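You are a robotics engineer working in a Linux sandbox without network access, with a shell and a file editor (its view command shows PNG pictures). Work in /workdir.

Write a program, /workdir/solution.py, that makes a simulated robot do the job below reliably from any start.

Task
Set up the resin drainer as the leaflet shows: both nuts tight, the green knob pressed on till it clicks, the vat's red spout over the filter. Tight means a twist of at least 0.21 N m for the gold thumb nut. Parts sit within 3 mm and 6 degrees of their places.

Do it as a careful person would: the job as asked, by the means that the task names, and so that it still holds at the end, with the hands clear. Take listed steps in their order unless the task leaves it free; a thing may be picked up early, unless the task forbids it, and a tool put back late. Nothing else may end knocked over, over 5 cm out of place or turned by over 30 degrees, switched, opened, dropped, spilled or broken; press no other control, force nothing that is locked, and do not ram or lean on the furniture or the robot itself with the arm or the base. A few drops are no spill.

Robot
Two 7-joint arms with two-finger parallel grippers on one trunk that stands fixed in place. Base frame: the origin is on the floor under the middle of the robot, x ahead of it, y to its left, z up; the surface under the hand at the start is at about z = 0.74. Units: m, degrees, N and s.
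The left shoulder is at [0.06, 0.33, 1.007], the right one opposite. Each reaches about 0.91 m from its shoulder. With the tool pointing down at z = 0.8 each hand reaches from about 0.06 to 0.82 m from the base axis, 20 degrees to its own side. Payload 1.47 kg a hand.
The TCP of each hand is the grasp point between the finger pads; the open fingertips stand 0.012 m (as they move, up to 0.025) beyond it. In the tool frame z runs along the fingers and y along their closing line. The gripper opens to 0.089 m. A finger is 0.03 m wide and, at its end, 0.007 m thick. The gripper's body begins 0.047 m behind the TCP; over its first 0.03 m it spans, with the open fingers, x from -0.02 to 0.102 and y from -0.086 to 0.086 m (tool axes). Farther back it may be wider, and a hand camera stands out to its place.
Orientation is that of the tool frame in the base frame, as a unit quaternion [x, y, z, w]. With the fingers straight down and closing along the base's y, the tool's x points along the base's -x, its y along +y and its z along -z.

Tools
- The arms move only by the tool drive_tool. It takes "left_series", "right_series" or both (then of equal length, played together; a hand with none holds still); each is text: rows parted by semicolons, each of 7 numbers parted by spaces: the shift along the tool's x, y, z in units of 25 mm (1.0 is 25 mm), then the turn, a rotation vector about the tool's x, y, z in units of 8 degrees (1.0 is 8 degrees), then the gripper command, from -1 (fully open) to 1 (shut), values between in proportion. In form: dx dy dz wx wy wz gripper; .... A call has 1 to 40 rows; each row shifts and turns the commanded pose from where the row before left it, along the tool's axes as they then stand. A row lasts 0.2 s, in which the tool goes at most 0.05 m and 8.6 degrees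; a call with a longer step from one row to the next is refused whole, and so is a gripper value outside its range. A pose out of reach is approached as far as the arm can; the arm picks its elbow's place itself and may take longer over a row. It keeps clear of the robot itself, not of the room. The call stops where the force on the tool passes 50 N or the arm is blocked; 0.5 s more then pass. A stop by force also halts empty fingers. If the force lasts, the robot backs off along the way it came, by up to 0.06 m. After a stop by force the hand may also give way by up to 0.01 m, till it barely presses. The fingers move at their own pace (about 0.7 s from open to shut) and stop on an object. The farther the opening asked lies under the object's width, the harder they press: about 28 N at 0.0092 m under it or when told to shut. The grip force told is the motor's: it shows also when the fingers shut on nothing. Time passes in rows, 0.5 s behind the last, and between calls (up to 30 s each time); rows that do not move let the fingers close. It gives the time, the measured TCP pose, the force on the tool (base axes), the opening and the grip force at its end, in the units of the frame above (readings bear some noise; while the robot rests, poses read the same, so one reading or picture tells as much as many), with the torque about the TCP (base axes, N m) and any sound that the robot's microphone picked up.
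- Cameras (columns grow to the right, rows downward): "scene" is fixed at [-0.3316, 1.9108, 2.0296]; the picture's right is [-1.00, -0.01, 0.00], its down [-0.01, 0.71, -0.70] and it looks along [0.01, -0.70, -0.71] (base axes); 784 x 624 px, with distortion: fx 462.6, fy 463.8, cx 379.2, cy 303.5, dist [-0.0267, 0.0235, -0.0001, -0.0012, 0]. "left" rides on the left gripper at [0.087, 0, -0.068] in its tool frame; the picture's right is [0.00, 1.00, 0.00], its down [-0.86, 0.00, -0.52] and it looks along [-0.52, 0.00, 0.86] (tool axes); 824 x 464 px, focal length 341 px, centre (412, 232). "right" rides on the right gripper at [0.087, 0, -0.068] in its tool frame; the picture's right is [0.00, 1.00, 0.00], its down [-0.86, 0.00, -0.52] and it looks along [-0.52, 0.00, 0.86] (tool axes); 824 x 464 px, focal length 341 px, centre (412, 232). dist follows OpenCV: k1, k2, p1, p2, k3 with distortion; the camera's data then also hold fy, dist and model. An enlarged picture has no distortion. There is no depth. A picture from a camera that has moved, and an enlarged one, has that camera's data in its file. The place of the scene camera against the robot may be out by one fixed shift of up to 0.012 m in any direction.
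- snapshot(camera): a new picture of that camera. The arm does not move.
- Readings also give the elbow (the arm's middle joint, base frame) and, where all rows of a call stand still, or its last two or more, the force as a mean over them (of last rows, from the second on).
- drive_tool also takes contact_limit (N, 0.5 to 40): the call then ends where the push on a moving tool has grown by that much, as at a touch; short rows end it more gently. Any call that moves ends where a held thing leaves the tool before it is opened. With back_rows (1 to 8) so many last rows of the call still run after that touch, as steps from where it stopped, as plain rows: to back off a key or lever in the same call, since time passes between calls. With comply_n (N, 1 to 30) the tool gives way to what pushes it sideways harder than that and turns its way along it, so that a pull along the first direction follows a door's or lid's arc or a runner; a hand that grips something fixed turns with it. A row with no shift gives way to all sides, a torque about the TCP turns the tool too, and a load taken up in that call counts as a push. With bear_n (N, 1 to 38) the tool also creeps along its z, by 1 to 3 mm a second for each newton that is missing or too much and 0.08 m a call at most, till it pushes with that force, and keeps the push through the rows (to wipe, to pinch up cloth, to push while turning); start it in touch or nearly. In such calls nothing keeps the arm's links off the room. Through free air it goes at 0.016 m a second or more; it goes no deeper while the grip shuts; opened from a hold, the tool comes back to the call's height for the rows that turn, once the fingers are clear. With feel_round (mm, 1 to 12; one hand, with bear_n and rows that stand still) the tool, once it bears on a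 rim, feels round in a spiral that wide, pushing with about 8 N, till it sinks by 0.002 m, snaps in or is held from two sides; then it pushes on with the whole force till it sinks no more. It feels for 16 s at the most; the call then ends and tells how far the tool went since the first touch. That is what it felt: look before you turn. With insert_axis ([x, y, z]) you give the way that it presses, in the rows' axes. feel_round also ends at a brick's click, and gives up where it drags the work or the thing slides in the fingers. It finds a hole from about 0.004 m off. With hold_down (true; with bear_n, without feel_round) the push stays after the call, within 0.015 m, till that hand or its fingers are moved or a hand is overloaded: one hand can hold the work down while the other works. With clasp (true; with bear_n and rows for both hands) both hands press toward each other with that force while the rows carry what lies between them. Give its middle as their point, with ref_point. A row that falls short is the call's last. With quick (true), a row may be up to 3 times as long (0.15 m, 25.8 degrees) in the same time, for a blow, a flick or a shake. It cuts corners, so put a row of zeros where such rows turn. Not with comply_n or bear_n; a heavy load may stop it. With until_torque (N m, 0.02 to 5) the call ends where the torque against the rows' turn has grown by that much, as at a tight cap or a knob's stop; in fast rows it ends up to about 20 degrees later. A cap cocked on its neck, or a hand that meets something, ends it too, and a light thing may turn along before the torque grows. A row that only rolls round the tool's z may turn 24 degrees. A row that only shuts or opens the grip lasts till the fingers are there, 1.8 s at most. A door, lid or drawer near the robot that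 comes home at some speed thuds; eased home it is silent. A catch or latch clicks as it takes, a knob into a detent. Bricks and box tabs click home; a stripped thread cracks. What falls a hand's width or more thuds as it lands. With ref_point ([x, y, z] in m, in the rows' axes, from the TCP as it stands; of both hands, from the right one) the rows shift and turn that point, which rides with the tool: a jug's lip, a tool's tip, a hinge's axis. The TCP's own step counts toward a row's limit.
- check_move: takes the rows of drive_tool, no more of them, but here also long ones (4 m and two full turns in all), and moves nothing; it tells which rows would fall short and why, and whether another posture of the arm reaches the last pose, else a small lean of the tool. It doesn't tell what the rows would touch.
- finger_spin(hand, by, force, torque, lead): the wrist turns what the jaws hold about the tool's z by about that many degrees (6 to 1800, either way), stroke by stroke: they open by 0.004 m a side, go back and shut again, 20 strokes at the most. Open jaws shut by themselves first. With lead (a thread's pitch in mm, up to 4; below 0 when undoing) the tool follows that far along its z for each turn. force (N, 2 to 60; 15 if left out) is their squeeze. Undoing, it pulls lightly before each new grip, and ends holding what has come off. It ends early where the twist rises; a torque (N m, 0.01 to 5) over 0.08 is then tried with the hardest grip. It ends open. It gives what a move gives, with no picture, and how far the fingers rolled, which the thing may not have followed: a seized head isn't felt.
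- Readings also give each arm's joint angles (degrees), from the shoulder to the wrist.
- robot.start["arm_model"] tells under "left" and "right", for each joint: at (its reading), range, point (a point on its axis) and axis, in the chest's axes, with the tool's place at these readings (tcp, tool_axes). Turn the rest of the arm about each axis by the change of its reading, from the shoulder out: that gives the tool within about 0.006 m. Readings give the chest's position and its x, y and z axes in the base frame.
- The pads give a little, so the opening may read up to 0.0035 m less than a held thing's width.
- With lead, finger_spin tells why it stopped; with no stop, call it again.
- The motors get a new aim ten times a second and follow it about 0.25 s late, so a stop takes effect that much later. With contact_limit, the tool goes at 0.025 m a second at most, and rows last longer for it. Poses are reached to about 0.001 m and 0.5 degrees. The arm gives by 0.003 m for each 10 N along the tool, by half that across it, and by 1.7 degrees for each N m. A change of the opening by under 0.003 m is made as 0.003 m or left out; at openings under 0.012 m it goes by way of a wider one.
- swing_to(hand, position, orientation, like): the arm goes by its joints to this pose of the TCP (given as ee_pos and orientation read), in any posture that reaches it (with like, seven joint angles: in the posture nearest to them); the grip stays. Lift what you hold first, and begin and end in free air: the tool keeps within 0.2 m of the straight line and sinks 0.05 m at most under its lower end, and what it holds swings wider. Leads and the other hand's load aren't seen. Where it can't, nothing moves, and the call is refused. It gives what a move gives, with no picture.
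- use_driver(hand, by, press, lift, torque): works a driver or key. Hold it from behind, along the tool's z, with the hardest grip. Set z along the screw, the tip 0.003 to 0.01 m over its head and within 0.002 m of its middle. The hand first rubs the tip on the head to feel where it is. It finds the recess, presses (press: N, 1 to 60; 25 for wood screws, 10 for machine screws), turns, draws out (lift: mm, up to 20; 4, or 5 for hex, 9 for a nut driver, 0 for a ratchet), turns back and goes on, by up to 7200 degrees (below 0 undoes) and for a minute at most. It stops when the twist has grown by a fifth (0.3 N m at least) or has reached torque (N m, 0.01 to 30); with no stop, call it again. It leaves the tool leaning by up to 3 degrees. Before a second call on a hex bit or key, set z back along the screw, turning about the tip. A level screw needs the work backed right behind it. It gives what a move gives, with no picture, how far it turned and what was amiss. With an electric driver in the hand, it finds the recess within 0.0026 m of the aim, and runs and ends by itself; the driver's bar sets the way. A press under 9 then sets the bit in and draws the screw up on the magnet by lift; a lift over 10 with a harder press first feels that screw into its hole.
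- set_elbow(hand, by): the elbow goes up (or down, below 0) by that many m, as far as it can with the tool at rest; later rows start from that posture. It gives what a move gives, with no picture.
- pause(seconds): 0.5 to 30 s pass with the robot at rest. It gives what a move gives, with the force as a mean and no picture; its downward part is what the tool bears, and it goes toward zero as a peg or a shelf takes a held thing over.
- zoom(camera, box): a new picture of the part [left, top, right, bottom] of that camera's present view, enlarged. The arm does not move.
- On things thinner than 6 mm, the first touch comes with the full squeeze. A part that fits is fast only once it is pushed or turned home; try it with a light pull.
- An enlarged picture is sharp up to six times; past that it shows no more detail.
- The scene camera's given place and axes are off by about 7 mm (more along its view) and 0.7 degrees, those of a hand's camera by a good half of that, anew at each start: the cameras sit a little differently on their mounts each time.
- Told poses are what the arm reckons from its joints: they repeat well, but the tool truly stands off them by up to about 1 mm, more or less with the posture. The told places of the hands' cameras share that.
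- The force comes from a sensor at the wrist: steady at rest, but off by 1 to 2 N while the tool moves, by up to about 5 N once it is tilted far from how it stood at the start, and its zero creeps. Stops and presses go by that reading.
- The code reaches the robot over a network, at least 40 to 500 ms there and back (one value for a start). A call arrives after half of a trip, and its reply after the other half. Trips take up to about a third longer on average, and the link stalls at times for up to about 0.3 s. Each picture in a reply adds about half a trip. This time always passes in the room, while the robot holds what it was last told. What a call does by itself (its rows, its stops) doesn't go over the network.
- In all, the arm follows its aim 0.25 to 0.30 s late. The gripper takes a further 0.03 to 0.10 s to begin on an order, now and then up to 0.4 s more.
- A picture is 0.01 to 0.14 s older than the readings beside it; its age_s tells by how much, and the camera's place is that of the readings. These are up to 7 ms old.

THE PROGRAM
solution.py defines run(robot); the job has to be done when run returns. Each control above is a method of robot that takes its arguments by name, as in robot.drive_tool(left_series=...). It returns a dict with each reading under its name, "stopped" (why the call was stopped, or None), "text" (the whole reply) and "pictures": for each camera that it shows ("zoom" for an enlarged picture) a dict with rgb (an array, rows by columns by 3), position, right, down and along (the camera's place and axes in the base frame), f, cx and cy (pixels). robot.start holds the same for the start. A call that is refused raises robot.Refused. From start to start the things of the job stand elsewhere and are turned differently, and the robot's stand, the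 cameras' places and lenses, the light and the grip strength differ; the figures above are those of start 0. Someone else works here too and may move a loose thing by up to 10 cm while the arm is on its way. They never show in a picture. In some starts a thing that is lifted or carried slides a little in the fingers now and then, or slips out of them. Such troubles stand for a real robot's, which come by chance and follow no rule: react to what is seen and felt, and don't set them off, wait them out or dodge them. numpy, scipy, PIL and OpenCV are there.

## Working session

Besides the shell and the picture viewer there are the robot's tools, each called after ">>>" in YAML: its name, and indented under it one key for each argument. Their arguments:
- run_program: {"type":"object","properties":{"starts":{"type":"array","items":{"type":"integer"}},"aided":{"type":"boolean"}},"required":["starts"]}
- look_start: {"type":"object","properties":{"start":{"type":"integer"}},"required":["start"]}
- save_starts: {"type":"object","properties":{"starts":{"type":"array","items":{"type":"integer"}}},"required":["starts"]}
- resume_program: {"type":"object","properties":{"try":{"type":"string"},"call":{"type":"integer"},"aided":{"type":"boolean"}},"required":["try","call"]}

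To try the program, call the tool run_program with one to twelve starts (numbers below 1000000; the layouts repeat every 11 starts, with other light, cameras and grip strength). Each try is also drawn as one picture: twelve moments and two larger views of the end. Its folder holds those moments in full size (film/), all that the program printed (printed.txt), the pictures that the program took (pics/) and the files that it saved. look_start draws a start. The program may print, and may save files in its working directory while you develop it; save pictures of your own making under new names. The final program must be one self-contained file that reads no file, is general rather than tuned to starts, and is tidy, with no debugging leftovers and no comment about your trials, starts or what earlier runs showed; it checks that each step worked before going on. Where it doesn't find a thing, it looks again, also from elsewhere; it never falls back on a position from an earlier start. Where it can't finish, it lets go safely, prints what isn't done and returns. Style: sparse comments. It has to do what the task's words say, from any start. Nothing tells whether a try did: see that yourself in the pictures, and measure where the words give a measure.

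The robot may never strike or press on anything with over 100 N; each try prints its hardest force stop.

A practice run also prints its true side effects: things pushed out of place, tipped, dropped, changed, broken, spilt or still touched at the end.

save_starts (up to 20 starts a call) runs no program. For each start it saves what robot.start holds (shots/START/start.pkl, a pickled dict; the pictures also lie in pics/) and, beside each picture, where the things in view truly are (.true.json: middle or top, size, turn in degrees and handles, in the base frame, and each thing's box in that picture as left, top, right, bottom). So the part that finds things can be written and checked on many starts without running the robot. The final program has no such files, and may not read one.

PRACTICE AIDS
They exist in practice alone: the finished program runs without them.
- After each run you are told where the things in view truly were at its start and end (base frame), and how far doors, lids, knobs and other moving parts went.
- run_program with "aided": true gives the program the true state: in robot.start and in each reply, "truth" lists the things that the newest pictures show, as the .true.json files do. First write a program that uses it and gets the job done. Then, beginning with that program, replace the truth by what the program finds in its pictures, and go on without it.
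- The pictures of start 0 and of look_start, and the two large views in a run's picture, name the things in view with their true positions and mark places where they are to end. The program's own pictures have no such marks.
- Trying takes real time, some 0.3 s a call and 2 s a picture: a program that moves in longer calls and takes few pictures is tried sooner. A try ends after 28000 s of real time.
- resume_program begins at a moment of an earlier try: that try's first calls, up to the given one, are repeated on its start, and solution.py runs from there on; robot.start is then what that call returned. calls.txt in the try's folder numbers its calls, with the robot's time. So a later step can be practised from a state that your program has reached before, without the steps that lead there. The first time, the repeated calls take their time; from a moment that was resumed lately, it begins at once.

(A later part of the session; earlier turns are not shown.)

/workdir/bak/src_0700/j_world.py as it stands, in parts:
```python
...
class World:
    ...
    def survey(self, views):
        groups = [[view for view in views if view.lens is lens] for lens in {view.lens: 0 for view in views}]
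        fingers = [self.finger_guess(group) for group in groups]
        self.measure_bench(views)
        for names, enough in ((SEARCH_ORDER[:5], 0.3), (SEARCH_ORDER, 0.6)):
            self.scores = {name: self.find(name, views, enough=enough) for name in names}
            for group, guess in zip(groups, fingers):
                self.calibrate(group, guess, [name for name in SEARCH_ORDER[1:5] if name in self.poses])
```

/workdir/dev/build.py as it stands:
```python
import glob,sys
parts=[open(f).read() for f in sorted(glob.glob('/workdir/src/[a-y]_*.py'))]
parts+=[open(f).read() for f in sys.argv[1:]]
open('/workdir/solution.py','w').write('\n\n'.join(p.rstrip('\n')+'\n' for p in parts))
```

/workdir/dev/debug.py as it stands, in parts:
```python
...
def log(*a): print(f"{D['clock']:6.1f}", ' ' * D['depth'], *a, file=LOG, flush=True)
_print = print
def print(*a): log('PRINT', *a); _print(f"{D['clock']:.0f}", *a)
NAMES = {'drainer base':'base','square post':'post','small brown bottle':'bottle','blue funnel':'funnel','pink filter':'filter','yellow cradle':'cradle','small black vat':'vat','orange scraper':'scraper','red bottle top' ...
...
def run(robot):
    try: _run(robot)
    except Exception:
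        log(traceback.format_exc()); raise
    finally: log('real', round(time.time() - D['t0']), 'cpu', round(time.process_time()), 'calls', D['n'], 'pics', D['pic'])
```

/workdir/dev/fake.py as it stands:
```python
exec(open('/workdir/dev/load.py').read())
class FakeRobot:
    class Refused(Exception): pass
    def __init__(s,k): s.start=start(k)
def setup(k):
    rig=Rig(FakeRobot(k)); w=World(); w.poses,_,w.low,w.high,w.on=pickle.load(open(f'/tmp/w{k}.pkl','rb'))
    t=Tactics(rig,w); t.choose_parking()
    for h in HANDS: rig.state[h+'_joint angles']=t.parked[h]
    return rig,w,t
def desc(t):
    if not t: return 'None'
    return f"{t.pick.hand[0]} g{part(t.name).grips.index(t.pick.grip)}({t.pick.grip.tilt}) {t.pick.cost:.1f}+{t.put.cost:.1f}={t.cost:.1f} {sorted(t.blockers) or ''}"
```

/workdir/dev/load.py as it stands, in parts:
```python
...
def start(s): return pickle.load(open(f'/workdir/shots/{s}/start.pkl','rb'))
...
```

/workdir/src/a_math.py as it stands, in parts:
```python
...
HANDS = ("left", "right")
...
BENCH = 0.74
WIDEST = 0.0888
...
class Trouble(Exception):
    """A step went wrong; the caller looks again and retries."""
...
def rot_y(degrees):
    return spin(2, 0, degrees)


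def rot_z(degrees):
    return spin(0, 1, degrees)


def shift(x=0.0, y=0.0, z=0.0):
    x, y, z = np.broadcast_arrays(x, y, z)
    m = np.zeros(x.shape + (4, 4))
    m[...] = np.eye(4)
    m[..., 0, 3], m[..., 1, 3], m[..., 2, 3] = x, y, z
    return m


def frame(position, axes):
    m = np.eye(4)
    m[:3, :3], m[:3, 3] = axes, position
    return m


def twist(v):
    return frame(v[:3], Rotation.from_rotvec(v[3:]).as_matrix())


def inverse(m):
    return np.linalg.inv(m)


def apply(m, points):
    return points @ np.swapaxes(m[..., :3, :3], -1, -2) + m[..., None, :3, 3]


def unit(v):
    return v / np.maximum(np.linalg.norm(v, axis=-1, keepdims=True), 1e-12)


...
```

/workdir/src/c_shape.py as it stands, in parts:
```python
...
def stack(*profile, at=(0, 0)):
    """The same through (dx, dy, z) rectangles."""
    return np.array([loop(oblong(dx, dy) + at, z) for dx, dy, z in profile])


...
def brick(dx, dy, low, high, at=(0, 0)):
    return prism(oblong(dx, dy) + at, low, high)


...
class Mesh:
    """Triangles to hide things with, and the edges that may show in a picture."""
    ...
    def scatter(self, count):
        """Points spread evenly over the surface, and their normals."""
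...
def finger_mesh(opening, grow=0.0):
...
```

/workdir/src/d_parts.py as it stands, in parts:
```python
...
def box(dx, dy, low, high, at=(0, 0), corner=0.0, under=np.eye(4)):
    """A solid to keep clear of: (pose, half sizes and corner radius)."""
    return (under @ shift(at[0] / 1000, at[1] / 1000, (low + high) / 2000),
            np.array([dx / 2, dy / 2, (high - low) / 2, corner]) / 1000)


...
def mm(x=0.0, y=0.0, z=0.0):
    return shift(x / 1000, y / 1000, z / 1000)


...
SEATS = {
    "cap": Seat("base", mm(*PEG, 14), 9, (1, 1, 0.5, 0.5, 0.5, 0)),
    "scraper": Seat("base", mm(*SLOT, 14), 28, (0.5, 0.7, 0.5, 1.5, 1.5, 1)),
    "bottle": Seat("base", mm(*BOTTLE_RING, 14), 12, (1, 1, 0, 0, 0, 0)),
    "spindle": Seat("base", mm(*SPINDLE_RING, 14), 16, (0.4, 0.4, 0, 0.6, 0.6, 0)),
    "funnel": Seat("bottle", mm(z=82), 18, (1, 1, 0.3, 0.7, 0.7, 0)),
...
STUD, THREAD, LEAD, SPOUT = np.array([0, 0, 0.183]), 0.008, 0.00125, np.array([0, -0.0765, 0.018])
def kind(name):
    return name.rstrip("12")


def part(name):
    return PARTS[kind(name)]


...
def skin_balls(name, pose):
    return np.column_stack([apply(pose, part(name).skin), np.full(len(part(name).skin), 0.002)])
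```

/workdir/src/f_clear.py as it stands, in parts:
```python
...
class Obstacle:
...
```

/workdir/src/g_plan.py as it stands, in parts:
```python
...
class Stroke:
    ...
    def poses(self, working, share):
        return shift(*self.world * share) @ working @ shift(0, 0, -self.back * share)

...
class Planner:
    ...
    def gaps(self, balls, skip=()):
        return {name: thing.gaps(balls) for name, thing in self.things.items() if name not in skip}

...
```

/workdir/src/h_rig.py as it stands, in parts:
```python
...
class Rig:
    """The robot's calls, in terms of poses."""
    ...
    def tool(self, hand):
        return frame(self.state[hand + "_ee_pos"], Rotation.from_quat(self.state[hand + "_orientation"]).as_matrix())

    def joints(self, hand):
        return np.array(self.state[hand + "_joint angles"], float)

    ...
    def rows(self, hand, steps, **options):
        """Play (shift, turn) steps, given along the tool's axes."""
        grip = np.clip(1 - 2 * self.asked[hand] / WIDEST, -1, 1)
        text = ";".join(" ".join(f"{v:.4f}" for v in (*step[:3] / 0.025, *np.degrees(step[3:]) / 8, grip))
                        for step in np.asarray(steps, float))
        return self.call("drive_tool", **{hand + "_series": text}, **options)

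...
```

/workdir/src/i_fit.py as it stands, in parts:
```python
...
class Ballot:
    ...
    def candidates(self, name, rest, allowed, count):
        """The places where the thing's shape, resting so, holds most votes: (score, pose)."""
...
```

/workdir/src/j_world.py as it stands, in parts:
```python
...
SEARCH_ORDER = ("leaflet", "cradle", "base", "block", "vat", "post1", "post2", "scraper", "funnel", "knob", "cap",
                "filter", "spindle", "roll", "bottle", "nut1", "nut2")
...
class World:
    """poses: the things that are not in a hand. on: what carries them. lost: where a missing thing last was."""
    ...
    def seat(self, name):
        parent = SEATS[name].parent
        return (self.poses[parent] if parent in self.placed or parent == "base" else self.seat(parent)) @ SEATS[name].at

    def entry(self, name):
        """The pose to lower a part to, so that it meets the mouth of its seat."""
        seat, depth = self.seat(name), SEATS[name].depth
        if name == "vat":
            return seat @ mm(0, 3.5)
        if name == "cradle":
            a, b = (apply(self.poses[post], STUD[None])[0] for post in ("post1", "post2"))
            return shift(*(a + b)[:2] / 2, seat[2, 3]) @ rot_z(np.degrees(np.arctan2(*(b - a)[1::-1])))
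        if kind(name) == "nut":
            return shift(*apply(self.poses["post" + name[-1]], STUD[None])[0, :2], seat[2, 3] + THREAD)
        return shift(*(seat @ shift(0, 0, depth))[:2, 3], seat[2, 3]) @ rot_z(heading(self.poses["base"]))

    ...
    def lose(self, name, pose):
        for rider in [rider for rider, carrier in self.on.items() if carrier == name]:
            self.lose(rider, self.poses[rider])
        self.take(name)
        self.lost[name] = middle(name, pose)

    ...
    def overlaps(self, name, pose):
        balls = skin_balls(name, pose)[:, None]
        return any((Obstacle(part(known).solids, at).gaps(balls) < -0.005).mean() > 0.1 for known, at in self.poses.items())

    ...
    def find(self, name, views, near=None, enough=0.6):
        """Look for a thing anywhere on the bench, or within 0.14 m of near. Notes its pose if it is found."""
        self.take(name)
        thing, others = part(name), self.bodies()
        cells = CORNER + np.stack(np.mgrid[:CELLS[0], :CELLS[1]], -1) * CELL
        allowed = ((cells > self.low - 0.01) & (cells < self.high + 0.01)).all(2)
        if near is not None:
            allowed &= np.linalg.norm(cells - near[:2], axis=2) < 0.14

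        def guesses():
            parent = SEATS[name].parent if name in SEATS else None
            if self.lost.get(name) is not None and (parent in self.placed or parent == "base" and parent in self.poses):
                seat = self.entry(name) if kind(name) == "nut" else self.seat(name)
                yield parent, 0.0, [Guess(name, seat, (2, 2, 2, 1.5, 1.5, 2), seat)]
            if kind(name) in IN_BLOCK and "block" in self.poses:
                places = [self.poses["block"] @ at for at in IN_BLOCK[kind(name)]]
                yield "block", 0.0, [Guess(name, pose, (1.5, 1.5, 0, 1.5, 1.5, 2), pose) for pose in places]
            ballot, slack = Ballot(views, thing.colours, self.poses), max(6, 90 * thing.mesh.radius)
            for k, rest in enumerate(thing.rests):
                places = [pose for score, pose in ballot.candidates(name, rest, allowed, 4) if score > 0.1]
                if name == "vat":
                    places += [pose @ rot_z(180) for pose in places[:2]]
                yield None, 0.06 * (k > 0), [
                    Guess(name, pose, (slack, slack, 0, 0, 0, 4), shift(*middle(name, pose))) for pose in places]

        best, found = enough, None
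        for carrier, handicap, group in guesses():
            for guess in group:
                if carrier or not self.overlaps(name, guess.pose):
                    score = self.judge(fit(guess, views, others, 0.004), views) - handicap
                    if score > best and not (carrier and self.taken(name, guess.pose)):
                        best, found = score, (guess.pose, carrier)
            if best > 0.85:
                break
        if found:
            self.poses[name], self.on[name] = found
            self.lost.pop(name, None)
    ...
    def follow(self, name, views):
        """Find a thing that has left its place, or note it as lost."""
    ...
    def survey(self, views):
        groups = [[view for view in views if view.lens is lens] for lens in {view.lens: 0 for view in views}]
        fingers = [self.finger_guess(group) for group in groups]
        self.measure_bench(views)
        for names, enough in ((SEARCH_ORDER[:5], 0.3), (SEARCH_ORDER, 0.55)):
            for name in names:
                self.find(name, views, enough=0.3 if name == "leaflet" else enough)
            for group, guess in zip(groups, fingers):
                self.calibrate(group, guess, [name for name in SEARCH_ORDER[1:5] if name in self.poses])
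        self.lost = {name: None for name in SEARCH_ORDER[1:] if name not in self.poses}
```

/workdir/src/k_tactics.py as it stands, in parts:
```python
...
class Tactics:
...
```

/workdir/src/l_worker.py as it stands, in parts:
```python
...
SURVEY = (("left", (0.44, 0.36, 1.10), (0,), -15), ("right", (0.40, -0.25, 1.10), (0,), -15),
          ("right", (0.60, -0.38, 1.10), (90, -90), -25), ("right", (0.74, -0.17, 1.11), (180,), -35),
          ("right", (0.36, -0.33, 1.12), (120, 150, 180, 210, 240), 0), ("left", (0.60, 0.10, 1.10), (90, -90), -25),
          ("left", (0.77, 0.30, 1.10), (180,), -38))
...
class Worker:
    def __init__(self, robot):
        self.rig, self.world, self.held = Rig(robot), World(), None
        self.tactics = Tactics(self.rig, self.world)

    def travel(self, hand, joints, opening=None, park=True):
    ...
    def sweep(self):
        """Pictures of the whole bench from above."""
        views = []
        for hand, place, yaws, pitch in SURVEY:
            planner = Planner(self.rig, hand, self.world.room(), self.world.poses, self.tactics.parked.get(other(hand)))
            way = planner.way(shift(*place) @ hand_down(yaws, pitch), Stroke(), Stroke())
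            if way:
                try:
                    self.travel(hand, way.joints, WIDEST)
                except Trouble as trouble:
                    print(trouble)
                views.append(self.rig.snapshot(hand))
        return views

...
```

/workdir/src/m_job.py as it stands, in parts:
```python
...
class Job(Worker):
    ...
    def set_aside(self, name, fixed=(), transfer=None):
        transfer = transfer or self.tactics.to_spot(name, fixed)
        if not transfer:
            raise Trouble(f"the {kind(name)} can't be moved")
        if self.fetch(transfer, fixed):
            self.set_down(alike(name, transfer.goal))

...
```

>>> run_program:
  starts: [0,4,7,9]
  aided: true

```text
start 0: the program crashed; ended at 0 s after 0 calls; force stops 0; side effects: none; picture: runs/012_start0/film.png
truly, at the start (base frame, m): drainer base middle [0.581, -0.031, 0.761], turned -170.0 degrees; square post middle [0.686, 0.344, 0.837], turned -85.0 degrees; square post middle [0.692, 0.279, 0.837], turned -85.0 degrees; small brown bottle middle [0.667, 0.438, 0.79], turned 94.0 degrees; blue funnel middle [0.833, 0.351, 0.767], turned -92.0 degrees; pink filter middle [0.45, 0.399, 0.759], turned -104.0 degrees; yellow cradle middle [0.48, -0.299, 0.769], turned 39.0 degrees; small black vat middle [0.694, -0.259, 0.754], turned 3.0 degrees; orange scraper middle [0.628, 0.15, 0.808], turned -85.0 degrees; red bottle top middle [0.914, 0.29, 0.749], turned 10.0 degrees; wooden spindle middle [0.493, 0.109, 0.812], turned 172.0 degrees; short paper roll middle [0.468, 0.274, 0.795], turned -84.0 degrees; gold thumb nut middle [0.704, -0.437, 0.747], turned 164.0 degrees; gold thumb nut middle [0.614, -0.451, 0.747], turned -177.0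 degrees; green knob middle [0.803, -0.052, 0.749], turned 52.0 degrees; wooden parts block middle [0.649, 0.25, 0.757], turned -85.0 degrees
truly, at the end (base frame, m): drainer base middle [0.581, -0.031, 0.761], turned -170.0 degrees; square post middle [0.686, 0.344, 0.837], turned -85.0 degrees; square post middle [0.692, 0.279, 0.837], turned -85.0 degrees; small brown bottle middle [0.667, 0.438, 0.79], turned 94.0 degrees; blue funnel middle [0.833, 0.351, 0.767], turned -92.0 degrees; pink filter middle [0.45, 0.399, 0.759], turned -104.0 degrees; yellow cradle middle [0.48, -0.299, 0.769], turned 39.0 degrees; small black vat middle [0.694, -0.259, 0.754], turned 3.0 degrees; orange scraper middle [0.628, 0.15, 0.808], turned -85.0 degrees; red bottle top middle [0.914, 0.29, 0.749], turned 10.0 degrees; wooden spindle middle [0.493, 0.109, 0.812], turned 172.0 degrees; short paper roll middle [0.468, 0.274, 0.795], turned -84.0 degrees; gold thumb nut middle [0.704, -0.437, 0.747], turned 164.0 degrees; gold thumb nut middle [0.614, -0.451, 0.747], turned -177.0 degrees; green knob middle [0.803, -0.052, 0.749], turned 52.0 degrees; wooden parts block middle [0.649, 0.25, 0.757], turned -85.0 degrees
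2194, in g
    if before: log('>', name, before(self, *a, **k)); D['depth'] += 1
               ~~~^^^^^^^^^^^^^^^^^^^^^^^^^^^^^^^^^^
  File "solution.py", line 2153, in log
    def log(*a): print(f"{D['clock']:6.1f}", ' ' * D['depth'], *a, file=LOG, flush=True)
                 ~~~~~^^^^^^^^^^^^^^^^^^^^^^^^^^^^^^^^^^^^^^^^^^^^^^^^^^^^^^^^^^^^^^^^^^
TypeError: print() got an unexpected keyword argument 'file'

During handling of the above exception, another exception occurred:

Traceback (most recent call last):
  File "solution.py", line 2242, in run
    try: _run(robot)
         ~~~~^^^^^^^
  File "solution.py", line 2145, in run
    job.finish()
    ~~~~~~~~~~^^
  File "solution.py", line 2194, in g
    if before: log('>', name, before(self, *a, **k)); D['depth'] += 1
               ~~~^^^^^^^^^^^^^^^^^^^^^^^^^^^^^^^^^^
  File "solution.py", line 2153, in log
    def log(*a): print(f"{D['clock']:6.1f}", ' ' * D['depth'], *a, file=LOG, flush=True)
                 ~~~~~^^^^^^^^^^^^^^^^^^^^^^^^^^^^^^^^^^^^^^^^^^^^^^^^^^^^^^^^^^^^^^^^^^
TypeError: print() got an unexpected keyword argument 'file'

During handling of the above exception, another exception occurred:

Traceback (most recent call last):
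  File "solution.py", line 2244, in run
    log(traceback.format_exc()); raise
    ~~~^^^^^^^^^^^^^^^^^^^^^^^^
  File "solution.py", line 2153, in log
    def log(*a): print(f"{D['clock']:6.1f}", ' ' * D['depth'], *a, file=LOG, flush=True)
                 ~~~~~^^^^^^^^^^^^^^^^^^^^^^^^^^^^^^^^^^^^^^^^^^^^^^^^^^^^^^^^^^^^^^^^^^
TypeError: print() got an unexpected keyword argument 'file'

During handling of the above exception, another exception occurred:

Traceback (most recent call last):
  File "solution.py", line 2245, in run
    finally: log('real', round(time.time() - D['t0']), 'cpu', round(time.process_time()), 'calls', D['n'], 'pics', D['pic'])
             ~~~^^^^^^^^^^^^^^^^^^^^^^^^^^^^^^^^^^^^^^^^^^^^^^^^^^^^^^^^^^^^^^^^^^^^^^^^^^^^^^^^^^^^^^^^^^^^^^^^^^^^^^^^^^^^
  File "solution.py", line 2153, in log
    def log(*a): print(f"{D['clock']:6.1f}", ' ' * D['depth'], *a, file=LOG, flush=True)
                 ~~~~~^^^^^^^^^^^^^^^^^^^^^^^^^^^^^^^^^^^^^^^^^^^^^^^^^^^^^^^^^^^^^^^^^^
TypeError: print() got an unexpected keyword argument 'file'

start 4: the program crashed; ended at 0 s after 0 calls; force stops 0; side effects: none; picture: runs/012_start4/film.png
truly, at the start (base frame, m): drainer base middle [0.55, 0.09, 0.761], turned -14.0 degrees; square post middle [0.673, 0.455, 0.837], turned -90.0 degrees; square post middle [0.673, 0.39, 0.837], turned -90.0 degrees; small brown bottle middle [0.916, 0.247, 0.79], turned 89.0 degrees; blue funnel middle [0.836, 0.396, 0.767], turned 145.0 degrees; pink filter middle [0.476, 0.292, 0.759], turned -96.0 degrees; yellow cradle middle [0.43, -0.165, 0.769], turned 71.0 degrees; small black vat middle [0.698, -0.252, 0.754], turned -13.0 degrees; orange scraper middle [0.598, 0.267, 0.808], turned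 -90.0 degrees; red bottle top middle [0.753, 0.488, 0.749], turned 110.0 degrees; wooden spindle middle [0.67, -0.065, 0.812], turned -127.0 degrees; short paper roll middle [0.487, 0.486, 0.795], turned 174.0 degrees; gold thumb nut middle [0.747, -0.44, 0.747], turned 163.0 degrees; gold thumb nut middle [0.68, -0.428, 0.747], turned -151.0 degrees; green knob middle [0.808, 0.24, 0.749], turned 11.0 degrees; wooden parts block middle [0.628, 0.365, 0.757], turned -90.0 degrees
truly, at the end (base frame, m): drainer base middle [0.55, 0.09, 0.761], turned -14.0 degrees; square post middle [0.673, 0.455, 0.837], turned -90.0 degrees; square post middle [0.673, 0.39, 0.837], turned -90.0 degrees; small brown bottle middle [0.916, 0.247, 0.79], turned 89.0 degrees; blue funnel middle [0.836, 0.396, 0.767], turned 145.0 degrees; pink filter middle [0.476, 0.292, 0.759], turned -96.0 degrees; yellow cradle middle [0.43, -0.165, 0.769], turned 71.0 degrees; small black vat middle [0.698, -0.252, 0.754], turned -13.0 degrees; orange scraper middle [0.598, 0.267, 0.808], turned -90.0 degrees; red bottle top middle [0.753, 0.488, 0.749], turned 110.0 degrees; wooden spindle middle [0.67, -0.065, 0.812], turned -127.0 degrees; short paper roll middle [0.487, 0.486, 0.795], turned 174.0 degrees; gold thumb nut middle [0.747, -0.44, 0.747], turned 163.0 degrees; gold thumb nut middle [0.68, -0.428, 0.747], turned -151.0 degrees; green knob middle [0.808, 0.24, 0.749], turned 11.0 degrees; wooden parts block middle [0.628, 0.365, 0.757], turned -90.0 degrees
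2194, in g
    if before: log('>', name, before(self, *a, **k)); D['depth'] += 1
               ~~~^^^^^^^^^^^^^^^^^^^^^^^^^^^^^^^^^^
  File "solution.py", line 2153, in log
    def log(*a): print(f"{D['clock']:6.1f}", ' ' * D['depth'], *a, file=LOG, flush=True)
                 ~~~~~^^^^^^^^^^^^^^^^^^^^^^^^^^^^^^^^^^^^^^^^^^^^^^^^^^^^^^^^^^^^^^^^^^
TypeError: print() got an unexpected keyword argument 'file'

During handling of the above exception, another exception occurred:

Traceback (most recent call last):
  File "solution.py", line 2242, in run
    try: _run(robot)
         ~~~~^^^^^^^
  File "solution.py", line 2145, in run
    job.finish()
    ~~~~~~~~~~^^
  File "solution.py", line 2194, in g
    if before: log('>', name, before(self, *a, **k)); D['depth'] += 1
               ~~~^^^^^^^^^^^^^^^^^^^^^^^^^^^^^^^^^^
  File "solution.py", line 2153, in log
    def log(*a): print(f"{D['clock']:6.1f}", ' ' * D['depth'], *a, file=LOG, flush=True)
                 ~~~~~^^^^^^^^^^^^^^^^^^^^^^^^^^^^^^^^^^^^^^^^^^^^^^^^^^^^^^^^^^^^^^^^^^
TypeError: print() got an unexpected keyword argument 'file'

During handling of the above exception, another exception occurred:

Traceback (most recent call last):
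  File "solution.py", line 2244, in run
    log(traceback.format_exc()); raise
    ~~~^^^^^^^^^^^^^^^^^^^^^^^^
  File "solution.py", line 2153, in log
    def log(*a): print(f"{D['clock']:6.1f}", ' ' * D['depth'], *a, file=LOG, flush=True)
                 ~~~~~^^^^^^^^^^^^^^^^^^^^^^^^^^^^^^^^^^^^^^^^^^^^^^^^^^^^^^^^^^^^^^^^^^
TypeError: print() got an unexpected keyword argument 'file'

During handling of the above exception, another exception occurred:

Traceback (most recent call last):
  File "solution.py", line 2245, in run
    finally: log('real', round(time.time() - D['t0']), 'cpu', round(time.process_time()), 'calls', D['n'], 'pics', D['pic'])
             ~~~^^^^^^^^^^^^^^^^^^^^^^^^^^^^^^^^^^^^^^^^^^^^^^^^^^^^^^^^^^^^^^^^^^^^^^^^^^^^^^^^^^^^^^^^^^^^^^^^^^^^^^^^^^^^
  File "solution.py", line 2153, in log
    def log(*a): print(f"{D['clock']:6.1f}", ' ' * D['depth'], *a, file=LOG, flush=True)
                 ~~~~~^^^^^^^^^^^^^^^^^^^^^^^^^^^^^^^^^^^^^^^^^^^^^^^^^^^^^^^^^^^^^^^^^^
TypeError: print() got an unexpected keyword argument 'file'

start 7: the program crashed; ended at 0 s after 0 calls; force stops 0; side effects: none; picture: runs/012_start7/film.png
truly, at the start (base frame, m): drainer base middle [0.566, -0.056, 0.761], turned -28.0 degrees; square post middle [0.561, 0.359, 0.837], turned -88.0 degrees; square post middle [0.564, 0.294, 0.837], turned -88.0 degrees; small brown bottle middle [0.843, 0.414, 0.79], turned 58.0 degrees; blue funnel middle [0.39, 0.286, 0.759], turned 34.0 degrees; pink filter middle [0.676, 0.449, 0.759], turned -72.0 degrees; yellow cradle middle [0.426, -0.337, 0.769], turned -158.0 degrees; small black vat middle [0.7, -0.292, 0.754], turned -12.0 degrees; orange scraper middle [0.494, 0.168, 0.808], turned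 -88.0 degrees; red bottle top middle [0.682, 0.368, 0.749], turned -71.0 degrees; wooden spindle middle [0.927, 0.329, 0.812], turned 158.0 degrees; short paper roll middle [0.734, 0.18, 0.795], turned 133.0 degrees; gold thumb nut middle [0.597, -0.549, 0.747], turned 103.0 degrees; gold thumb nut middle [0.676, -0.471, 0.747], turned -102.0 degrees; green knob middle [0.813, -0.024, 0.749], turned 116.0 degrees
truly, at the end (base frame, m): drainer base middle [0.566, -0.056, 0.761], turned -28.0 degrees; square post middle [0.561, 0.359, 0.837], turned -88.0 degrees; square post middle [0.564, 0.294, 0.837], turned -88.0 degrees; small brown bottle middle [0.843, 0.414, 0.79], turned 58.0 degrees; blue funnel middle [0.39, 0.286, 0.759], turned 34.0 degrees; pink filter middle [0.676, 0.449, 0.759], turned -72.0 degrees; yellow cradle middle [0.426, -0.337, 0.769], turned -158.0 degrees; small black vat middle [0.7, -0.292, 0.754], turned -12.0 degrees; orange scraper middle [0.494, 0.168, 0.808], turned -88.0 degrees; red bottle top middle [0.682, 0.368, 0.749], turned -71.0 degrees; wooden spindle middle [0.927, 0.329, 0.812], turned 158.0 degrees; short paper roll middle [0.734, 0.18, 0.795], turned 133.0 degrees; gold thumb nut middle [0.597, -0.549, 0.747], turned 103.0 degrees; gold thumb nut middle [0.676, -0.471, 0.747], turned -102.0 degrees; green knob middle [0.813, -0.024, 0.749], turned 116.0 degrees
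2194, in g
    if before: log('>', name, before(self, *a, **k)); D['depth'] += 1
               ~~~^^^^^^^^^^^^^^^^^^^^^^^^^^^^^^^^^^
  File "solution.py", line 2153, in log
    def log(*a): print(f"{D['clock']:6.1f}", ' ' * D['depth'], *a, file=LOG, flush=True)
                 ~~~~~^^^^^^^^^^^^^^^^^^^^^^^^^^^^^^^^^^^^^^^^^^^^^^^^^^^^^^^^^^^^^^^^^^
TypeError: print() got an unexpected keyword argument 'file'

During handling of the above exception, another exception occurred:

Traceback (most recent call last):
  File "solution.py", line 2242, in run
    try: _run(robot)
         ~~~~^^^^^^^
  File "solution.py", line 2145, in run
    job.finish()
    ~~~~~~~~~~^^
  File "solution.py", line 2194, in g
    if before: log('>', name, before(self, *a, **k)); D['depth'] += 1
               ~~~^^^^^^^^^^^^^^^^^^^^^^^^^^^^^^^^^^
  File "solution.py", line 2153, in log
    def log(*a): print(f"{D['clock']:6.1f}", ' ' * D['depth'], *a, file=LOG, flush=True)
                 ~~~~~^^^^^^^^^^^^^^^^^^^^^^^^^^^^^^^^^^^^^^^^^^^^^^^^^^^^^^^^^^^^^^^^^^
TypeError: print() got an unexpected keyword argument 'file'

During handling of the above exception, another exception occurred:

Traceback (most recent call last):
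  File "solution.py", line 2244, in run
    log(traceback.format_exc()); raise
    ~~~^^^^^^^^^^^^^^^^^^^^^^^^
  File "solution.py", line 2153, in log
    def log(*a): print(f"{D['clock']:6.1f}", ' ' * D['depth'], *a, file=LOG, flush=True)
                 ~~~~~^^^^^^^^^^^^^^^^^^^^^^^^^^^^^^^^^^^^^^^^^^^^^^^^^^^^^^^^^^^^^^^^^^
TypeError: print() got an unexpected keyword argument 'file'

During handling of the above exception, another exception occurred:

Traceback (most recent call last):
  File "solution.py", line 2245, in run
    finally: log('real', round(time.time() - D['t0']), 'cpu', round(time.process_time()), 'calls', D['n'], 'pics', D['pic'])
             ~~~^^^^^^^^^^^^^^^^^^^^^^^^^^^^^^^^^^^^^^^^^^^^^^^^^^^^^^^^^^^^^^^^^^^^^^^^^^^^^^^^^^^^^^^^^^^^^^^^^^^^^^^^^^^^
  File "solution.py", line 2153, in log
    def log(*a): print(f"{D['clock']:6.1f}", ' ' * D['depth'], *a, file=LOG, flush=True)
                 ~~~~~^^^^^^^^^^^^^^^^^^^^^^^^^^^^^^^^^^^^^^^^^^^^^^^^^^^^^^^^^^^^^^^^^^
TypeError: print() got an unexpected keyword argument 'file'

start 9: the program crashed; ended at 0 s after 0 calls; force stops 0; side effects: none; picture: runs/012_start9/film.png
truly, at the start (base frame, m): drainer base middle [0.467, -0.081, 0.761], turned -15.0 degrees; square post middle [0.69, 0.281, 0.837], turned -81.0 degrees; square post middle [0.699, 0.217, 0.837], turned -81.0 degrees; small brown bottle middle [0.693, -0.062, 0.79], turned -166.0 degrees; blue funnel middle [0.728, 0.358, 0.767], turned -107.0 degrees; pink filter middle [0.478, 0.262, 0.759], turned -49.0 degrees; yellow cradle middle [0.427, -0.365, 0.769], turned -148.0 degrees; small black vat middle [0.702, -0.391, 0.754], turned -14.0 degrees; orange scraper middle [0.644, 0.084, 0.808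], turned -81.0 degrees; red bottle top middle [0.495, 0.132, 0.749], turned 94.0 degrees; wooden spindle middle [0.769, -0.007, 0.812], turned -22.0 degrees; short paper roll middle [0.831, 0.334, 0.795], turned -174.0 degrees; gold thumb nut middle [0.651, -0.245, 0.747], turned -28.0 degrees; gold thumb nut middle [0.589, -0.616, 0.747], turned 64.0 degrees; green knob middle [0.818, 0.101, 0.749], turned 89.0 degrees; wooden parts block middle [0.659, 0.185, 0.757], turned -81.0 degrees
truly, at the end (base frame, m): drainer base middle [0.467, -0.081, 0.761], turned -15.0 degrees; square post middle [0.69, 0.281, 0.837], turned -81.0 degrees; square post middle [0.699, 0.217, 0.837], turned -81.0 degrees; small brown bottle middle [0.693, -0.062, 0.79], turned -166.0 degrees; blue funnel middle [0.728, 0.358, 0.767], turned -107.0 degrees; pink filter middle [0.478, 0.262, 0.759], turned -49.0 degrees; yellow cradle middle [0.427, -0.365, 0.769], turned -148.0 degrees; small black vat middle [0.702, -0.391, 0.754], turned -14.0 degrees; orange scraper middle [0.644, 0.084, 0.808], turned -81.0 degrees; red bottle top middle [0.495, 0.132, 0.749], turned 94.0 degrees; wooden spindle middle [0.769, -0.007, 0.812], turned -22.0 degrees; short paper roll middle [0.831, 0.334, 0.795], turned -174.0 degrees; gold thumb nut middle [0.651, -0.245, 0.747], turned -28.0 degrees; gold thumb nut middle [0.589, -0.616, 0.747], turned 64.0 degrees; green knob middle [0.818, 0.101, 0.749], turned 89.0 degrees; wooden parts block middle [0.659, 0.185, 0.757], turned -81.0 degrees
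2194, in g
    if before: log('>', name, before(self, *a, **k)); D['depth'] += 1
               ~~~^^^^^^^^^^^^^^^^^^^^^^^^^^^^^^^^^^
  File "solution.py", line 2153, in log
    def log(*a): print(f"{D['clock']:6.1f}", ' ' * D['depth'], *a, file=LOG, flush=True)
                 ~~~~~^^^^^^^^^^^^^^^^^^^^^^^^^^^^^^^^^^^^^^^^^^^^^^^^^^^^^^^^^^^^^^^^^^
TypeError: print() got an unexpected keyword argument 'file'

During handling of the above exception, another exception occurred:

Traceback (most recent call last):
  File "solution.py", line 2242, in run
    try: _run(robot)
         ~~~~^^^^^^^
  File "solution.py", line 2145, in run
    job.finish()
    ~~~~~~~~~~^^
  File "solution.py", line 2194, in g
    if before: log('>', name, before(self, *a, **k)); D['depth'] += 1
               ~~~^^^^^^^^^^^^^^^^^^^^^^^^^^^^^^^^^^
  File "solution.py", line 2153, in log
    def log(*a): print(f"{D['clock']:6.1f}", ' ' * D['depth'], *a, file=LOG, flush=True)
                 ~~~~~^^^^^^^^^^^^^^^^^^^^^^^^^^^^^^^^^^^^^^^^^^^^^^^^^^^^^^^^^^^^^^^^^^
TypeError: print() got an unexpected keyword argument 'file'

During handling of the above exception, another exception occurred:

Traceback (most recent call last):
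  File "solution.py", line 2244, in run
    log(traceback.format_exc()); raise
    ~~~^^^^^^^^^^^^^^^^^^^^^^^^
  File "solution.py", line 2153, in log
    def log(*a): print(f"{D['clock']:6.1f}", ' ' * D['depth'], *a, file=LOG, flush=True)
                 ~~~~~^^^^^^^^^^^^^^^^^^^^^^^^^^^^^^^^^^^^^^^^^^^^^^^^^^^^^^^^^^^^^^^^^^
TypeError: print() got an unexpected keyword argument 'file'

During handling of the above exception, another exception occurred:

Traceback (most recent call last):
  File "solution.py", line 2245, in run
    finally: log('real', round(time.time() - D['t0']), 'cpu', round(time.process_time()), 'calls', D['n'], 'pics', D['pic'])
             ~~~^^^^^^^^^^^^^^^^^^^^^^^^^^^^^^^^^^^^^^^^^^^^^^^^^^^^^^^^^^^^^^^^^^^^^^^^^^^^^^^^^^^^^^^^^^^^^^^^^^^^^^^^^^^^
  File "solution.py", line 2153, in log
    def log(*a): print(f"{D['clock']:6.1f}", ' ' * D['depth'], *a, file=LOG, flush=True)
                 ~~~~~^^^^^^^^^^^^^^^^^^^^^^^^^^^^^^^^^^^^^^^^^^^^^^^^^^^^^^^^^^^^^^^^^^
TypeError: print() got an unexpected keyword argument 'file'
```

```bash
cd /workdir && python3 - <<'E'
s=open('dev/debug.py').read()
s=s.replace('''def log(*a): print(f"{D['clock']:6.1f}"''','''_print = print
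def log(*a): _print(f"{D['clock']:6.1f}"''').replace('''_print = print
def print''','''def print''').replace("log(traceback.format_exc()); raise","log(traceback.format_exc()); _print('CRASH', traceback.format_exc()[-300:])")
open('dev/debug.py','w').write(s)
E
cat > dev/t_sim.py <<'E'
# crude stand-in robot (kinematics + flat renderer) to exercise code paths:  t_sim.py LAYOUT [event ...]  event = drop:part[:rest] | move:part | slide:part
exec(open('/workdir/dev/fake.py').read())
import os,shutil
K=int(sys.argv[1]); EV=[e.split(':') for e in sys.argv[2:]]; out=f'/tmp/sim{K}'; shutil.rmtree(out,ignore_errors=True); os.makedirs(out); os.chdir(out)
COL=dict(base=(75,72,78),block=(200,160,115),scraper=(235,110,40),cap=(220,60,55),spindle=(180,135,90),bottle=(50,32,22),funnel=(50,110,220),roll=(225,220,215),knob=(110,200,50),filter=(235,110,165),post=(150,140,125),cradle=(215,170,30),nut=(200,140,45),vat=(40,38,40),leaflet=(225,222,215))
class Sim(FakeRobot):
    def __init__(s,k):
        s.start=start(k); s.st={a:b for a,b in s.start.items() if a!='pictures'}; r=Rig(s); s.chain=r.chain; s.rng=np.random.default_rng(k)
        s.P=pickle.load(open(f'/tmp/w{k}.pkl','rb'))[0]; s.held=None; s.turn={}; s.cams={}
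        for h in HANDS:
            p=s.start['pictures'][h]; s.cams[h]=inverse(r.tool(h))@frame(p['position'],np.column_stack([p['right'],p['down'],p['along']])); s.set(h,r.joints(h))
        s.start=dict(s.st,pictures={h:s.render(h) for h in HANDS})
    def T(s,h): return s.chain[h].tool(np.array(s.st[h+'_joint angles']))
    def set(s,h,q):
        T=s.chain[h].tool(q); s.st.update({h+'_joint angles':q.tolist(),h+'_ee_pos':T[:3,3].tolist(),h+'_orientation':Rotation.from_matrix(T[:3,:3]).as_quat().tolist()})
        if s.held and s.held[0]==h: s.P[s.held[1]]=T@s.held[2]
    def render(s,h,box=(0,0,824,464)):
        C=s.T(h)@s.cams[h]; k=824/(box[2]-box[0]); f=341*k; c=np.array([412-box[0],232-box[1]])*k; W,H=824,464
        u,v=np.meshgrid((np.arange(W)+.5-c[0])/f,(np.arange(H)+.5-c[1])/f); ray=np.stack([u,v,u*0+1],-1)@C[:3,:3].T
        zb=np.where(ray[...,2]<-.01,(BENCH-C[2,3])/ray[...,2],9).astype('f4'); p=C[:3,3]+ray*zb[...,None]
        im=np.where(((p[...,0]>.21)&(p[...,0]<1.005)&(p[...,1]>-.66)&(p[...,1]<.8))[...,None],[85,135,105],[150,120,80]).astype('f4')
        B=[(part(n).mesh,P,COL[kind(n)]) for n,P in s.P.items()]+[(finger_mesh(s.st[h+'_opening']),s.T(h),(25,25,25))]
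        if 'vat' in s.P: B.append((Mesh(brick(28.2,13,14,18.1,(0,-76.6))),s.P['vat'],(220,50,40)))
        for m,P,col in B:
            L=inverse(C)@P; t=apply(L,m.triangles.reshape(-1,3)).reshape(-1,3,3); n=m.normals@L[:3,:3].T; sh=.78+.22*(m.normals@P[:3,:3].T@unit(np.array([.5,.3,.8])))
            ok=(t[:,:,2].min(1)>.01)&((n*t[:,0]).sum(1)<0); uv=t[...,:2]/np.maximum(t[...,2:],1e-3)*f+c-.5
            ok&=(uv.max(1)>0).all(1)&(uv.min(1)<[W,H]).all(1)
            for i in np.flatnonzero(ok):
                x0,y0=np.maximum(np.floor(uv[i].min(0)),0).astype(int); x1,y1=np.minimum(np.ceil(uv[i].max(0))+1,[W,H]).astype(int)
                M=np.column_stack([uv[i],np.ones(3)])
                if abs(np.linalg.det(M))<1e-4: continue
                M=np.linalg.inv(M); w=np.arange(x0,x1)[None,:,None]*M[0]+np.arange(y0,y1)[:,None,None]*M[1]+M[2]; z=1/np.maximum(w@(1/t[i,:,2]),1e-6)
                hit=(w.min(2)>=-1e-6)&(z<zb[y0:y1,x0:x1]); zb[y0:y1,x0:x1][hit]=z[hit]; im[y0:y1,x0:x1][hit]=np.array(col)*sh[i]
        im=np.clip(cv2.GaussianBlur(im,(0,0),.7)+s.rng.normal(0,1.2,im.shape),0,255).astype('u1')
        return dict(rgb=im,position=C[:3,3],right=C[:3,0],down=C[:3,1],along=C[:3,2],f=f,cx=c[0],cy=c[1])
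    def snapshot(s,camera): return dict(s.st,stopped=None,pictures={camera:s.render(camera)})
    def zoom(s,camera,box): return dict(s.st,stopped=None,pictures={'zoom':s.render(camera,box)})
    def free(s,n,near,rest):
        for _ in range(500):
            P=shift(*near[:2]+s.rng.uniform(-.08,.08,2),BENCH)@rot_z(s.rng.uniform(0,360))@part(n).rests[rest]
            if min(Obstacle(part(o).solids,Q).gaps(skin_balls(n,P)[None])[0] for o,Q in s.P.items() if o!=n)>.015: return P
        return s.free(n,near+s.rng.uniform(-.1,.1,3),rest)
    def swing_to(s,hand,position,orientation,like):
        s.set(hand,np.array(like)); s.st['clock']+=3
        for e in list(EV):
            if e[0]=='drop' and s.held and kind(s.held[1])==e[1]: n=s.held[1]; s.held=None; s.P[n]=s.free(n,s.P[n][:3,3],int(e[2]) if e[2:] else 0); s.st[hand+'_opening']=s.ask; EV.remove(e)
            if e[0]=='slide' and s.held and kind(s.held[1])==e[1]: s.held[2]=mm(1,0,4)@rot_y(4)@s.held[2]; s.set(hand,np.array(like)); EV.remove(e)
            if e[0]=='move' and not s.held and e[1] in s.P and np.linalg.norm(s.P[e[1]][:3,3]-position)<.16: s.P[e[1]]=s.free(e[1],s.P[e[1]][:3,3],0); EV.remove(e)
        return dict(s.st,stopped=None)
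    def floor(s,n,P):
        w=World(); w.poses=s.P
        for m in [m for m in SEATS if kind(m)==kind(n)]:
            S=w.seat(m)
            if np.linalg.norm((P-S)[:2,3])<.01: return S[2,3]+(THREAD*(kind(n)=='nut')+.0015*(n=='vat') if np.linalg.norm((P-S)[:2,3])<.002+.004*(n=='vat') else SEATS[m].depth)
        return P[2,3]-apply(P,part(n).mesh.points)[:,2].min()+BENCH
    def drive_tool(s,**k):
        h='left' if 'left_series' in k else 'right'; rows=np.array([r.split() for r in k[h+'_series'].split(';')],float); assert len(rows)<=40
        q=np.array(s.st[h+'_joint angles']); T=s.T(h); stop=heard=None; mz=0; n=s.held and s.held[0]==h and s.held[1]
        for r in rows:
            v=np.r_[r[:3]*.025,np.radians(r[3:6]*8)]; roll=abs(r[3:5]).max()<1e-4 and abs(r[5])>0
            assert np.linalg.norm(v[:3])<=.05 and np.linalg.norm(r[3:6])*8<=(24 if roll else 8.6)
            N=T@twist(v)
            if n and 'contact_limit' in k and N[2,3]<T[2,3]:
                P=N@s.held[2]; fl=s.floor(n,P)
                if P[2,3]<fl: N=shift(0,0,min(fl-P[2,3],T[2,3]-N[2,3]))@N; stop='touch'
            if not n and k.get('contact_limit',0)>15: heard='snap'*(k['contact_limit']>20); N=T; stop='touch'
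            if roll: q[6]+=r[5]*8*s.chain[h].sign[6]
            q=s.chain[h].follow(q[None],N[None])[0][0]
            if n and kind(n)=='nut' and 'until_torque' in k: s.turn[n]=s.turn.get(n,0)+np.linalg.norm(r[3:6])*8; stop='torque' if s.turn[n]>2200 else None
            T=N; s.st['clock']+=.2; s.set(h,q)
            if stop: break
        if n and s.turn.get(n,0)>2200 and not stop and abs(rows[0,3:6]).max()>0: mz=s.st[h+'_moment'][2]+.1
        s.st[h+'_moment']=[0,0,mz]; s.ask=w=(1-rows[-1,6])/2*WIDEST; s.st['clock']+=1
        if n and w>s.held[3]: s.held=n=None
        elif not s.held and w<s.st[h+'_opening']-.003:
            for m,P in s.P.items():
                p=apply(inverse(T)@P,part(m).mesh.scatter(4000)[0]); p=p[(abs(p[:,0])<.015)&(p[:,2]<.024)&(p[:,2]>-.02)&(abs(p[:,1])<s.st[h+'_opening']/2)]
                if len(p)>3 and np.ptp(p[:,1])>w: s.held=[h,m,shift(0,-(p[:,1].max()+p[:,1].min())/2,0)@inverse(T)@P,np.ptp(p[:,1])]; n=m; s.set(h,q)
        s.st[h+'_opening']=s.held[3] if n else w; return dict(s.st,stopped=stop,heard=heard)
r=Sim(K); exec(open('/workdir/dev/debug.py').read()); run(r)
E
export OMP_NUM_THREADS=1; time (timeout 560 python3 dev/t_sim.py 4 > /tmp/a.txt 2>&1 & timeout 560 python3 dev/t_sim.py 7 > /tmp/b.txt 2>&1; wait); cat /tmp/a.txt /tmp/b.txt | cut -c1-200 | uniq -c | head -60; tail -n 3 /tmp/sim4/log.txt /tmp/sim7/log.txt | cut -c1-200
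```

```text
      1 65 Not done: cap, scraper, bottle, spindle, funnel, roll, filter, knob, post1, post2, cradle, nut1, nut2, vat
      1 CRASH  close, 0.045)
      1   File "/workdir/src/h_rig.py", line 57, in zoom
      1     size = np.clip(half * last.f / depth[0], last.size[1] / 11, last.size[1] / 2) * last.size / last.size[1]
      1                                    ~~~~~^^^
      1 IndexError: too many indices for array: array is 0-dimensional, but 1 were indexed
      1 
      1 63 Not done: cap, scraper, bottle, spindle, funnel, roll, filter, knob, post1, post2, cradle, nut1, nut2, vat
      1 CRASH  close, 0.045)
      1   File "/workdir/src/h_rig.py", line 57, in zoom
      1     size = np.clip(half * last.f / depth[0], last.size[1] / 11, last.size[1] / 2) * last.size / last.size[1]
      1                                    ~~~~~^^^
      1 IndexError: too many indices for array: array is 0-dimensional, but 1 were indexed
      1 
==> /tmp/sim4/log.txt <==
IndexError: too many indices for array: array is 0-dimensional, but 1 were indexed

  65.2  real 19 cpu 20 calls 41 pics 16

==> /tmp/sim7/log.txt <==
IndexError: too many indices for array: array is 0-dimensional, but 1 were indexed

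  62.8  real 20 cpu 20 calls 39 pics 16
real	0m20.562s
user	0m39.480s
sys	0m0.657s
```

```bash
cd /workdir && sed -i 's/half \* last.f \/ depth\[0\]/half * last.f \/ depth/' src/h_rig.py; export OMP_NUM_THREADS=1; time (timeout 560 python3 dev/t_sim.py 4 > /tmp/a.txt 2>&1 & timeout 560 python3 dev/t_sim.py 7 > /tmp/b.txt 2>&1; wait); cat /tmp/a.txt /tmp/b.txt | cut -c1-200 | uniq -c | head -40; tail -qn 1 /tmp/sim4/log.txt /tmp/sim7/log.txt | cut -c1-200
```

```text
     11 114 the spindle can't be moved; trying again
      1 126 Not done: spindle, funnel, roll, filter, knob, post1, post2, cradle, nut1, nut2, vat
      1 713 The drainer is set up.
 126.4  real 28 cpu 29 calls 85 pics 30
 713.4  real 60 cpu 60 calls 452 pics 129
real	1m0.680s
user	1m27.905s
sys	0m0.713s
```

```bash
cd /workdir && grep -n "find spindle\|refit.*spindle\|fetch\|find " /tmp/sim4/log.txt | cut -c1-150 | tail -22; python3 - <<'E'
exec(open('/workdir/dev/fake.py').read())
rig,w,t=setup(4); print(w.poses['spindle'][:3,3])
E
```

```text
15:  26.4   < find block 0.64 [0.63 0.37 0.76] on None  
16:  26.4   < find vat 0.87 [ 0.7  -0.25  0.75] on None  
17:  26.4   < find leaflet 1.13 [ 0.86 -0.23  0.87] on None  
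18:  26.4   < find cradle 1.02 [ 0.43 -0.17  0.77] on None  
19:  26.4   < find base 0.82 [0.55 0.09 0.76] on None  
20:  26.4   < find block 0.64 [0.63 0.36 0.76] on None  
21:  26.4   < find vat 0.88 [ 0.7  -0.25  0.75] on None  
22:  26.4   < find post1 1.07 [0.67 0.39 0.84] on block  
23:  26.4   < find post2 0.98 [0.67 0.45 0.84] on block  
24:  26.4   < find scraper 1.04 [0.6  0.27 0.81] on block  
25:  26.4   < find funnel 0.96 [0.84 0.4  0.77] on None  
26:  26.4   < find knob 1.18 [0.81 0.24 0.75] on None  
27:  26.4   < find cap 1.16 [0.75 0.49 0.75] on None  
28:  26.4   < find filter 0.95 [0.48 0.29 0.76] on None  
29:  26.4   < find spindle 0.58 [ 1.01 -0.51  0.76] on None  
30:  26.4   < find roll 1.19 [0.49 0.49 0.8 ] on None  
31:  26.4   < find bottle 0.96 [0.92 0.25 0.79] on None  
32:  26.4   < find nut1 1.15 [ 0.68 -0.43  0.75] on None  
33:  26.4   < find nut2 1.06 [ 0.75 -0.44  0.75] on None  
36:  26.4   > fetch cap l g0(0) 1.8+0.5=2.3  to [0.47 0.05]
71:  57.8   > fetch scraper l g0(0) 0.2+0.5=0.8  to [0.43 0.08]
105:  85.6   > fetch bottle l g6(-45) 2.8+0.7=3.5  to [0.54 0.05]
[ 0.671 -0.064  0.74 ]
```

```bash
cd /workdir && cat > dev/ed.py <<'E'
def sub(f,a,b,n=1):
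    import glob
    f=glob.glob(f'/workdir/src/{f}_*.py')[0]; s=open(f).read(); assert s.count(a)>=1,(f,a); open(f,'w').write(s.replace(a,b,n))
E
python3 - <<'E'
exec(open('/workdir/dev/ed.py').read())
sub('j','allowed = ((cells > self.low - 0.01) & (cells < self.high + 0.01)).all(2)','allowed = ((cells > self.low + 0.01) & (cells < self.high - 0.01)).all(2)')
sub('j','ballot.candidates(name, rest, allowed, 4)','ballot.candidates(name, rest, allowed, 8)')
sub('j','''                if name == "vat":
                    places += [pose @ rot_z(180) for pose in places[:2]]
''','''                if name == "vat":
                    places = [pose @ rot_z(turn) for pose in places[:3] for turn in (0, 180)]
''')
sub('j','''                if carrier or not self.overlaps(name, guess.pose):''','''                if best < 0.97 and (carrier or not self.overlaps(name, guess.pose)):''')
sub('j','(SEARCH_ORDER, 0.55)','(SEARCH_ORDER, 0.6)')
sub('l','''        """Pictures of the whole bench from above."""
        views = []
        for hand, place, yaws, pitch in SURVEY:
''','''        """Pictures of the whole bench from above, from other places each time."""
        views, rng = [], np.random.default_rng(self.sweeps)
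        spread, self.sweeps = min(self.sweeps, 1), self.sweeps + 1
        for hand, place, yaws, pitch in SURVEY:
            place, yaws = place + spread * rng.uniform(-0.07, 0.05, 3) * [1, 1, 0], np.add(yaws, spread * rng.uniform(-35, 35))
''')
sub('l','''        self.tactics = Tactics(self.rig, self.world)
''','''        self.tactics, self.sweeps = Tactics(self.rig, self.world), 0
''')
sub('m','''            raise Trouble(f"the {kind(name)} can't be moved")''','''            self.world.lose(name, self.world.poses[name])
            raise Trouble(f"the {kind(name)} can't be taken where it seems to be")''')
E
export OMP_NUM_THREADS=1; time (timeout 560 python3 dev/t_sim.py 4 drop:spindle:1 move:roll slide:post > /tmp/a.txt 2>&1 & timeout 560 python3 dev/t_sim.py 1 > /tmp/b.txt 2>&1; wait); cat /tmp/a.txt /tmp/b.txt | cut -c1-200 | uniq -c | head -40; tail -qn 1 /tmp/sim4/log.txt /tmp/sim1/log.txt | cut -c1-200;  python3 dev/build.py dev/debug.py
```

```text
      1 35 there is no free route for the right arm
      1 53 the spindle is nowhere to be seen; trying again
      1 193 the spindle has slipped out of the fingers; trying again
      1 516 the post does not go into its place; trying again
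      1 644 the post does not go into its place; trying again
      1 794 the post does not go into its place; trying again
      1 909 the post does not go into its place; trying again
      1 1376 The drainer is set up.
      1 41 there is no free route for the right arm
      1 86 the post is nowhere to be seen; trying again
      1 125 the post is nowhere to be seen; trying again
      1 152 the post is nowhere to be seen; trying again
      1 185 the post is nowhere to be seen; trying again
      1 224 the post is nowhere to be seen; trying again
      1 230 there is no free route for the right arm
      1 248 the post is nowhere to be seen; trying again
      1 260 there is no free route for the right arm
      1 278 the post is nowhere to be seen; trying again
      1 284 there is no free route for the right arm
      1 302 the post is nowhere to be seen; trying again
      1 335 the post is nowhere to be seen; trying again
      1 362 the post is nowhere to be seen; trying again
      1 365 Not done: cap, scraper, bottle, spindle, funnel, roll, filter, knob, post1, post2, cradle, nut1, nut2, vat
1376.0  real 120 cpu 120 calls 967 pics 274
 365.4  real 62 cpu 60 calls 207 pics 86
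real	2m1.315s
user	2m59.484s
sys	0m0.824s
```

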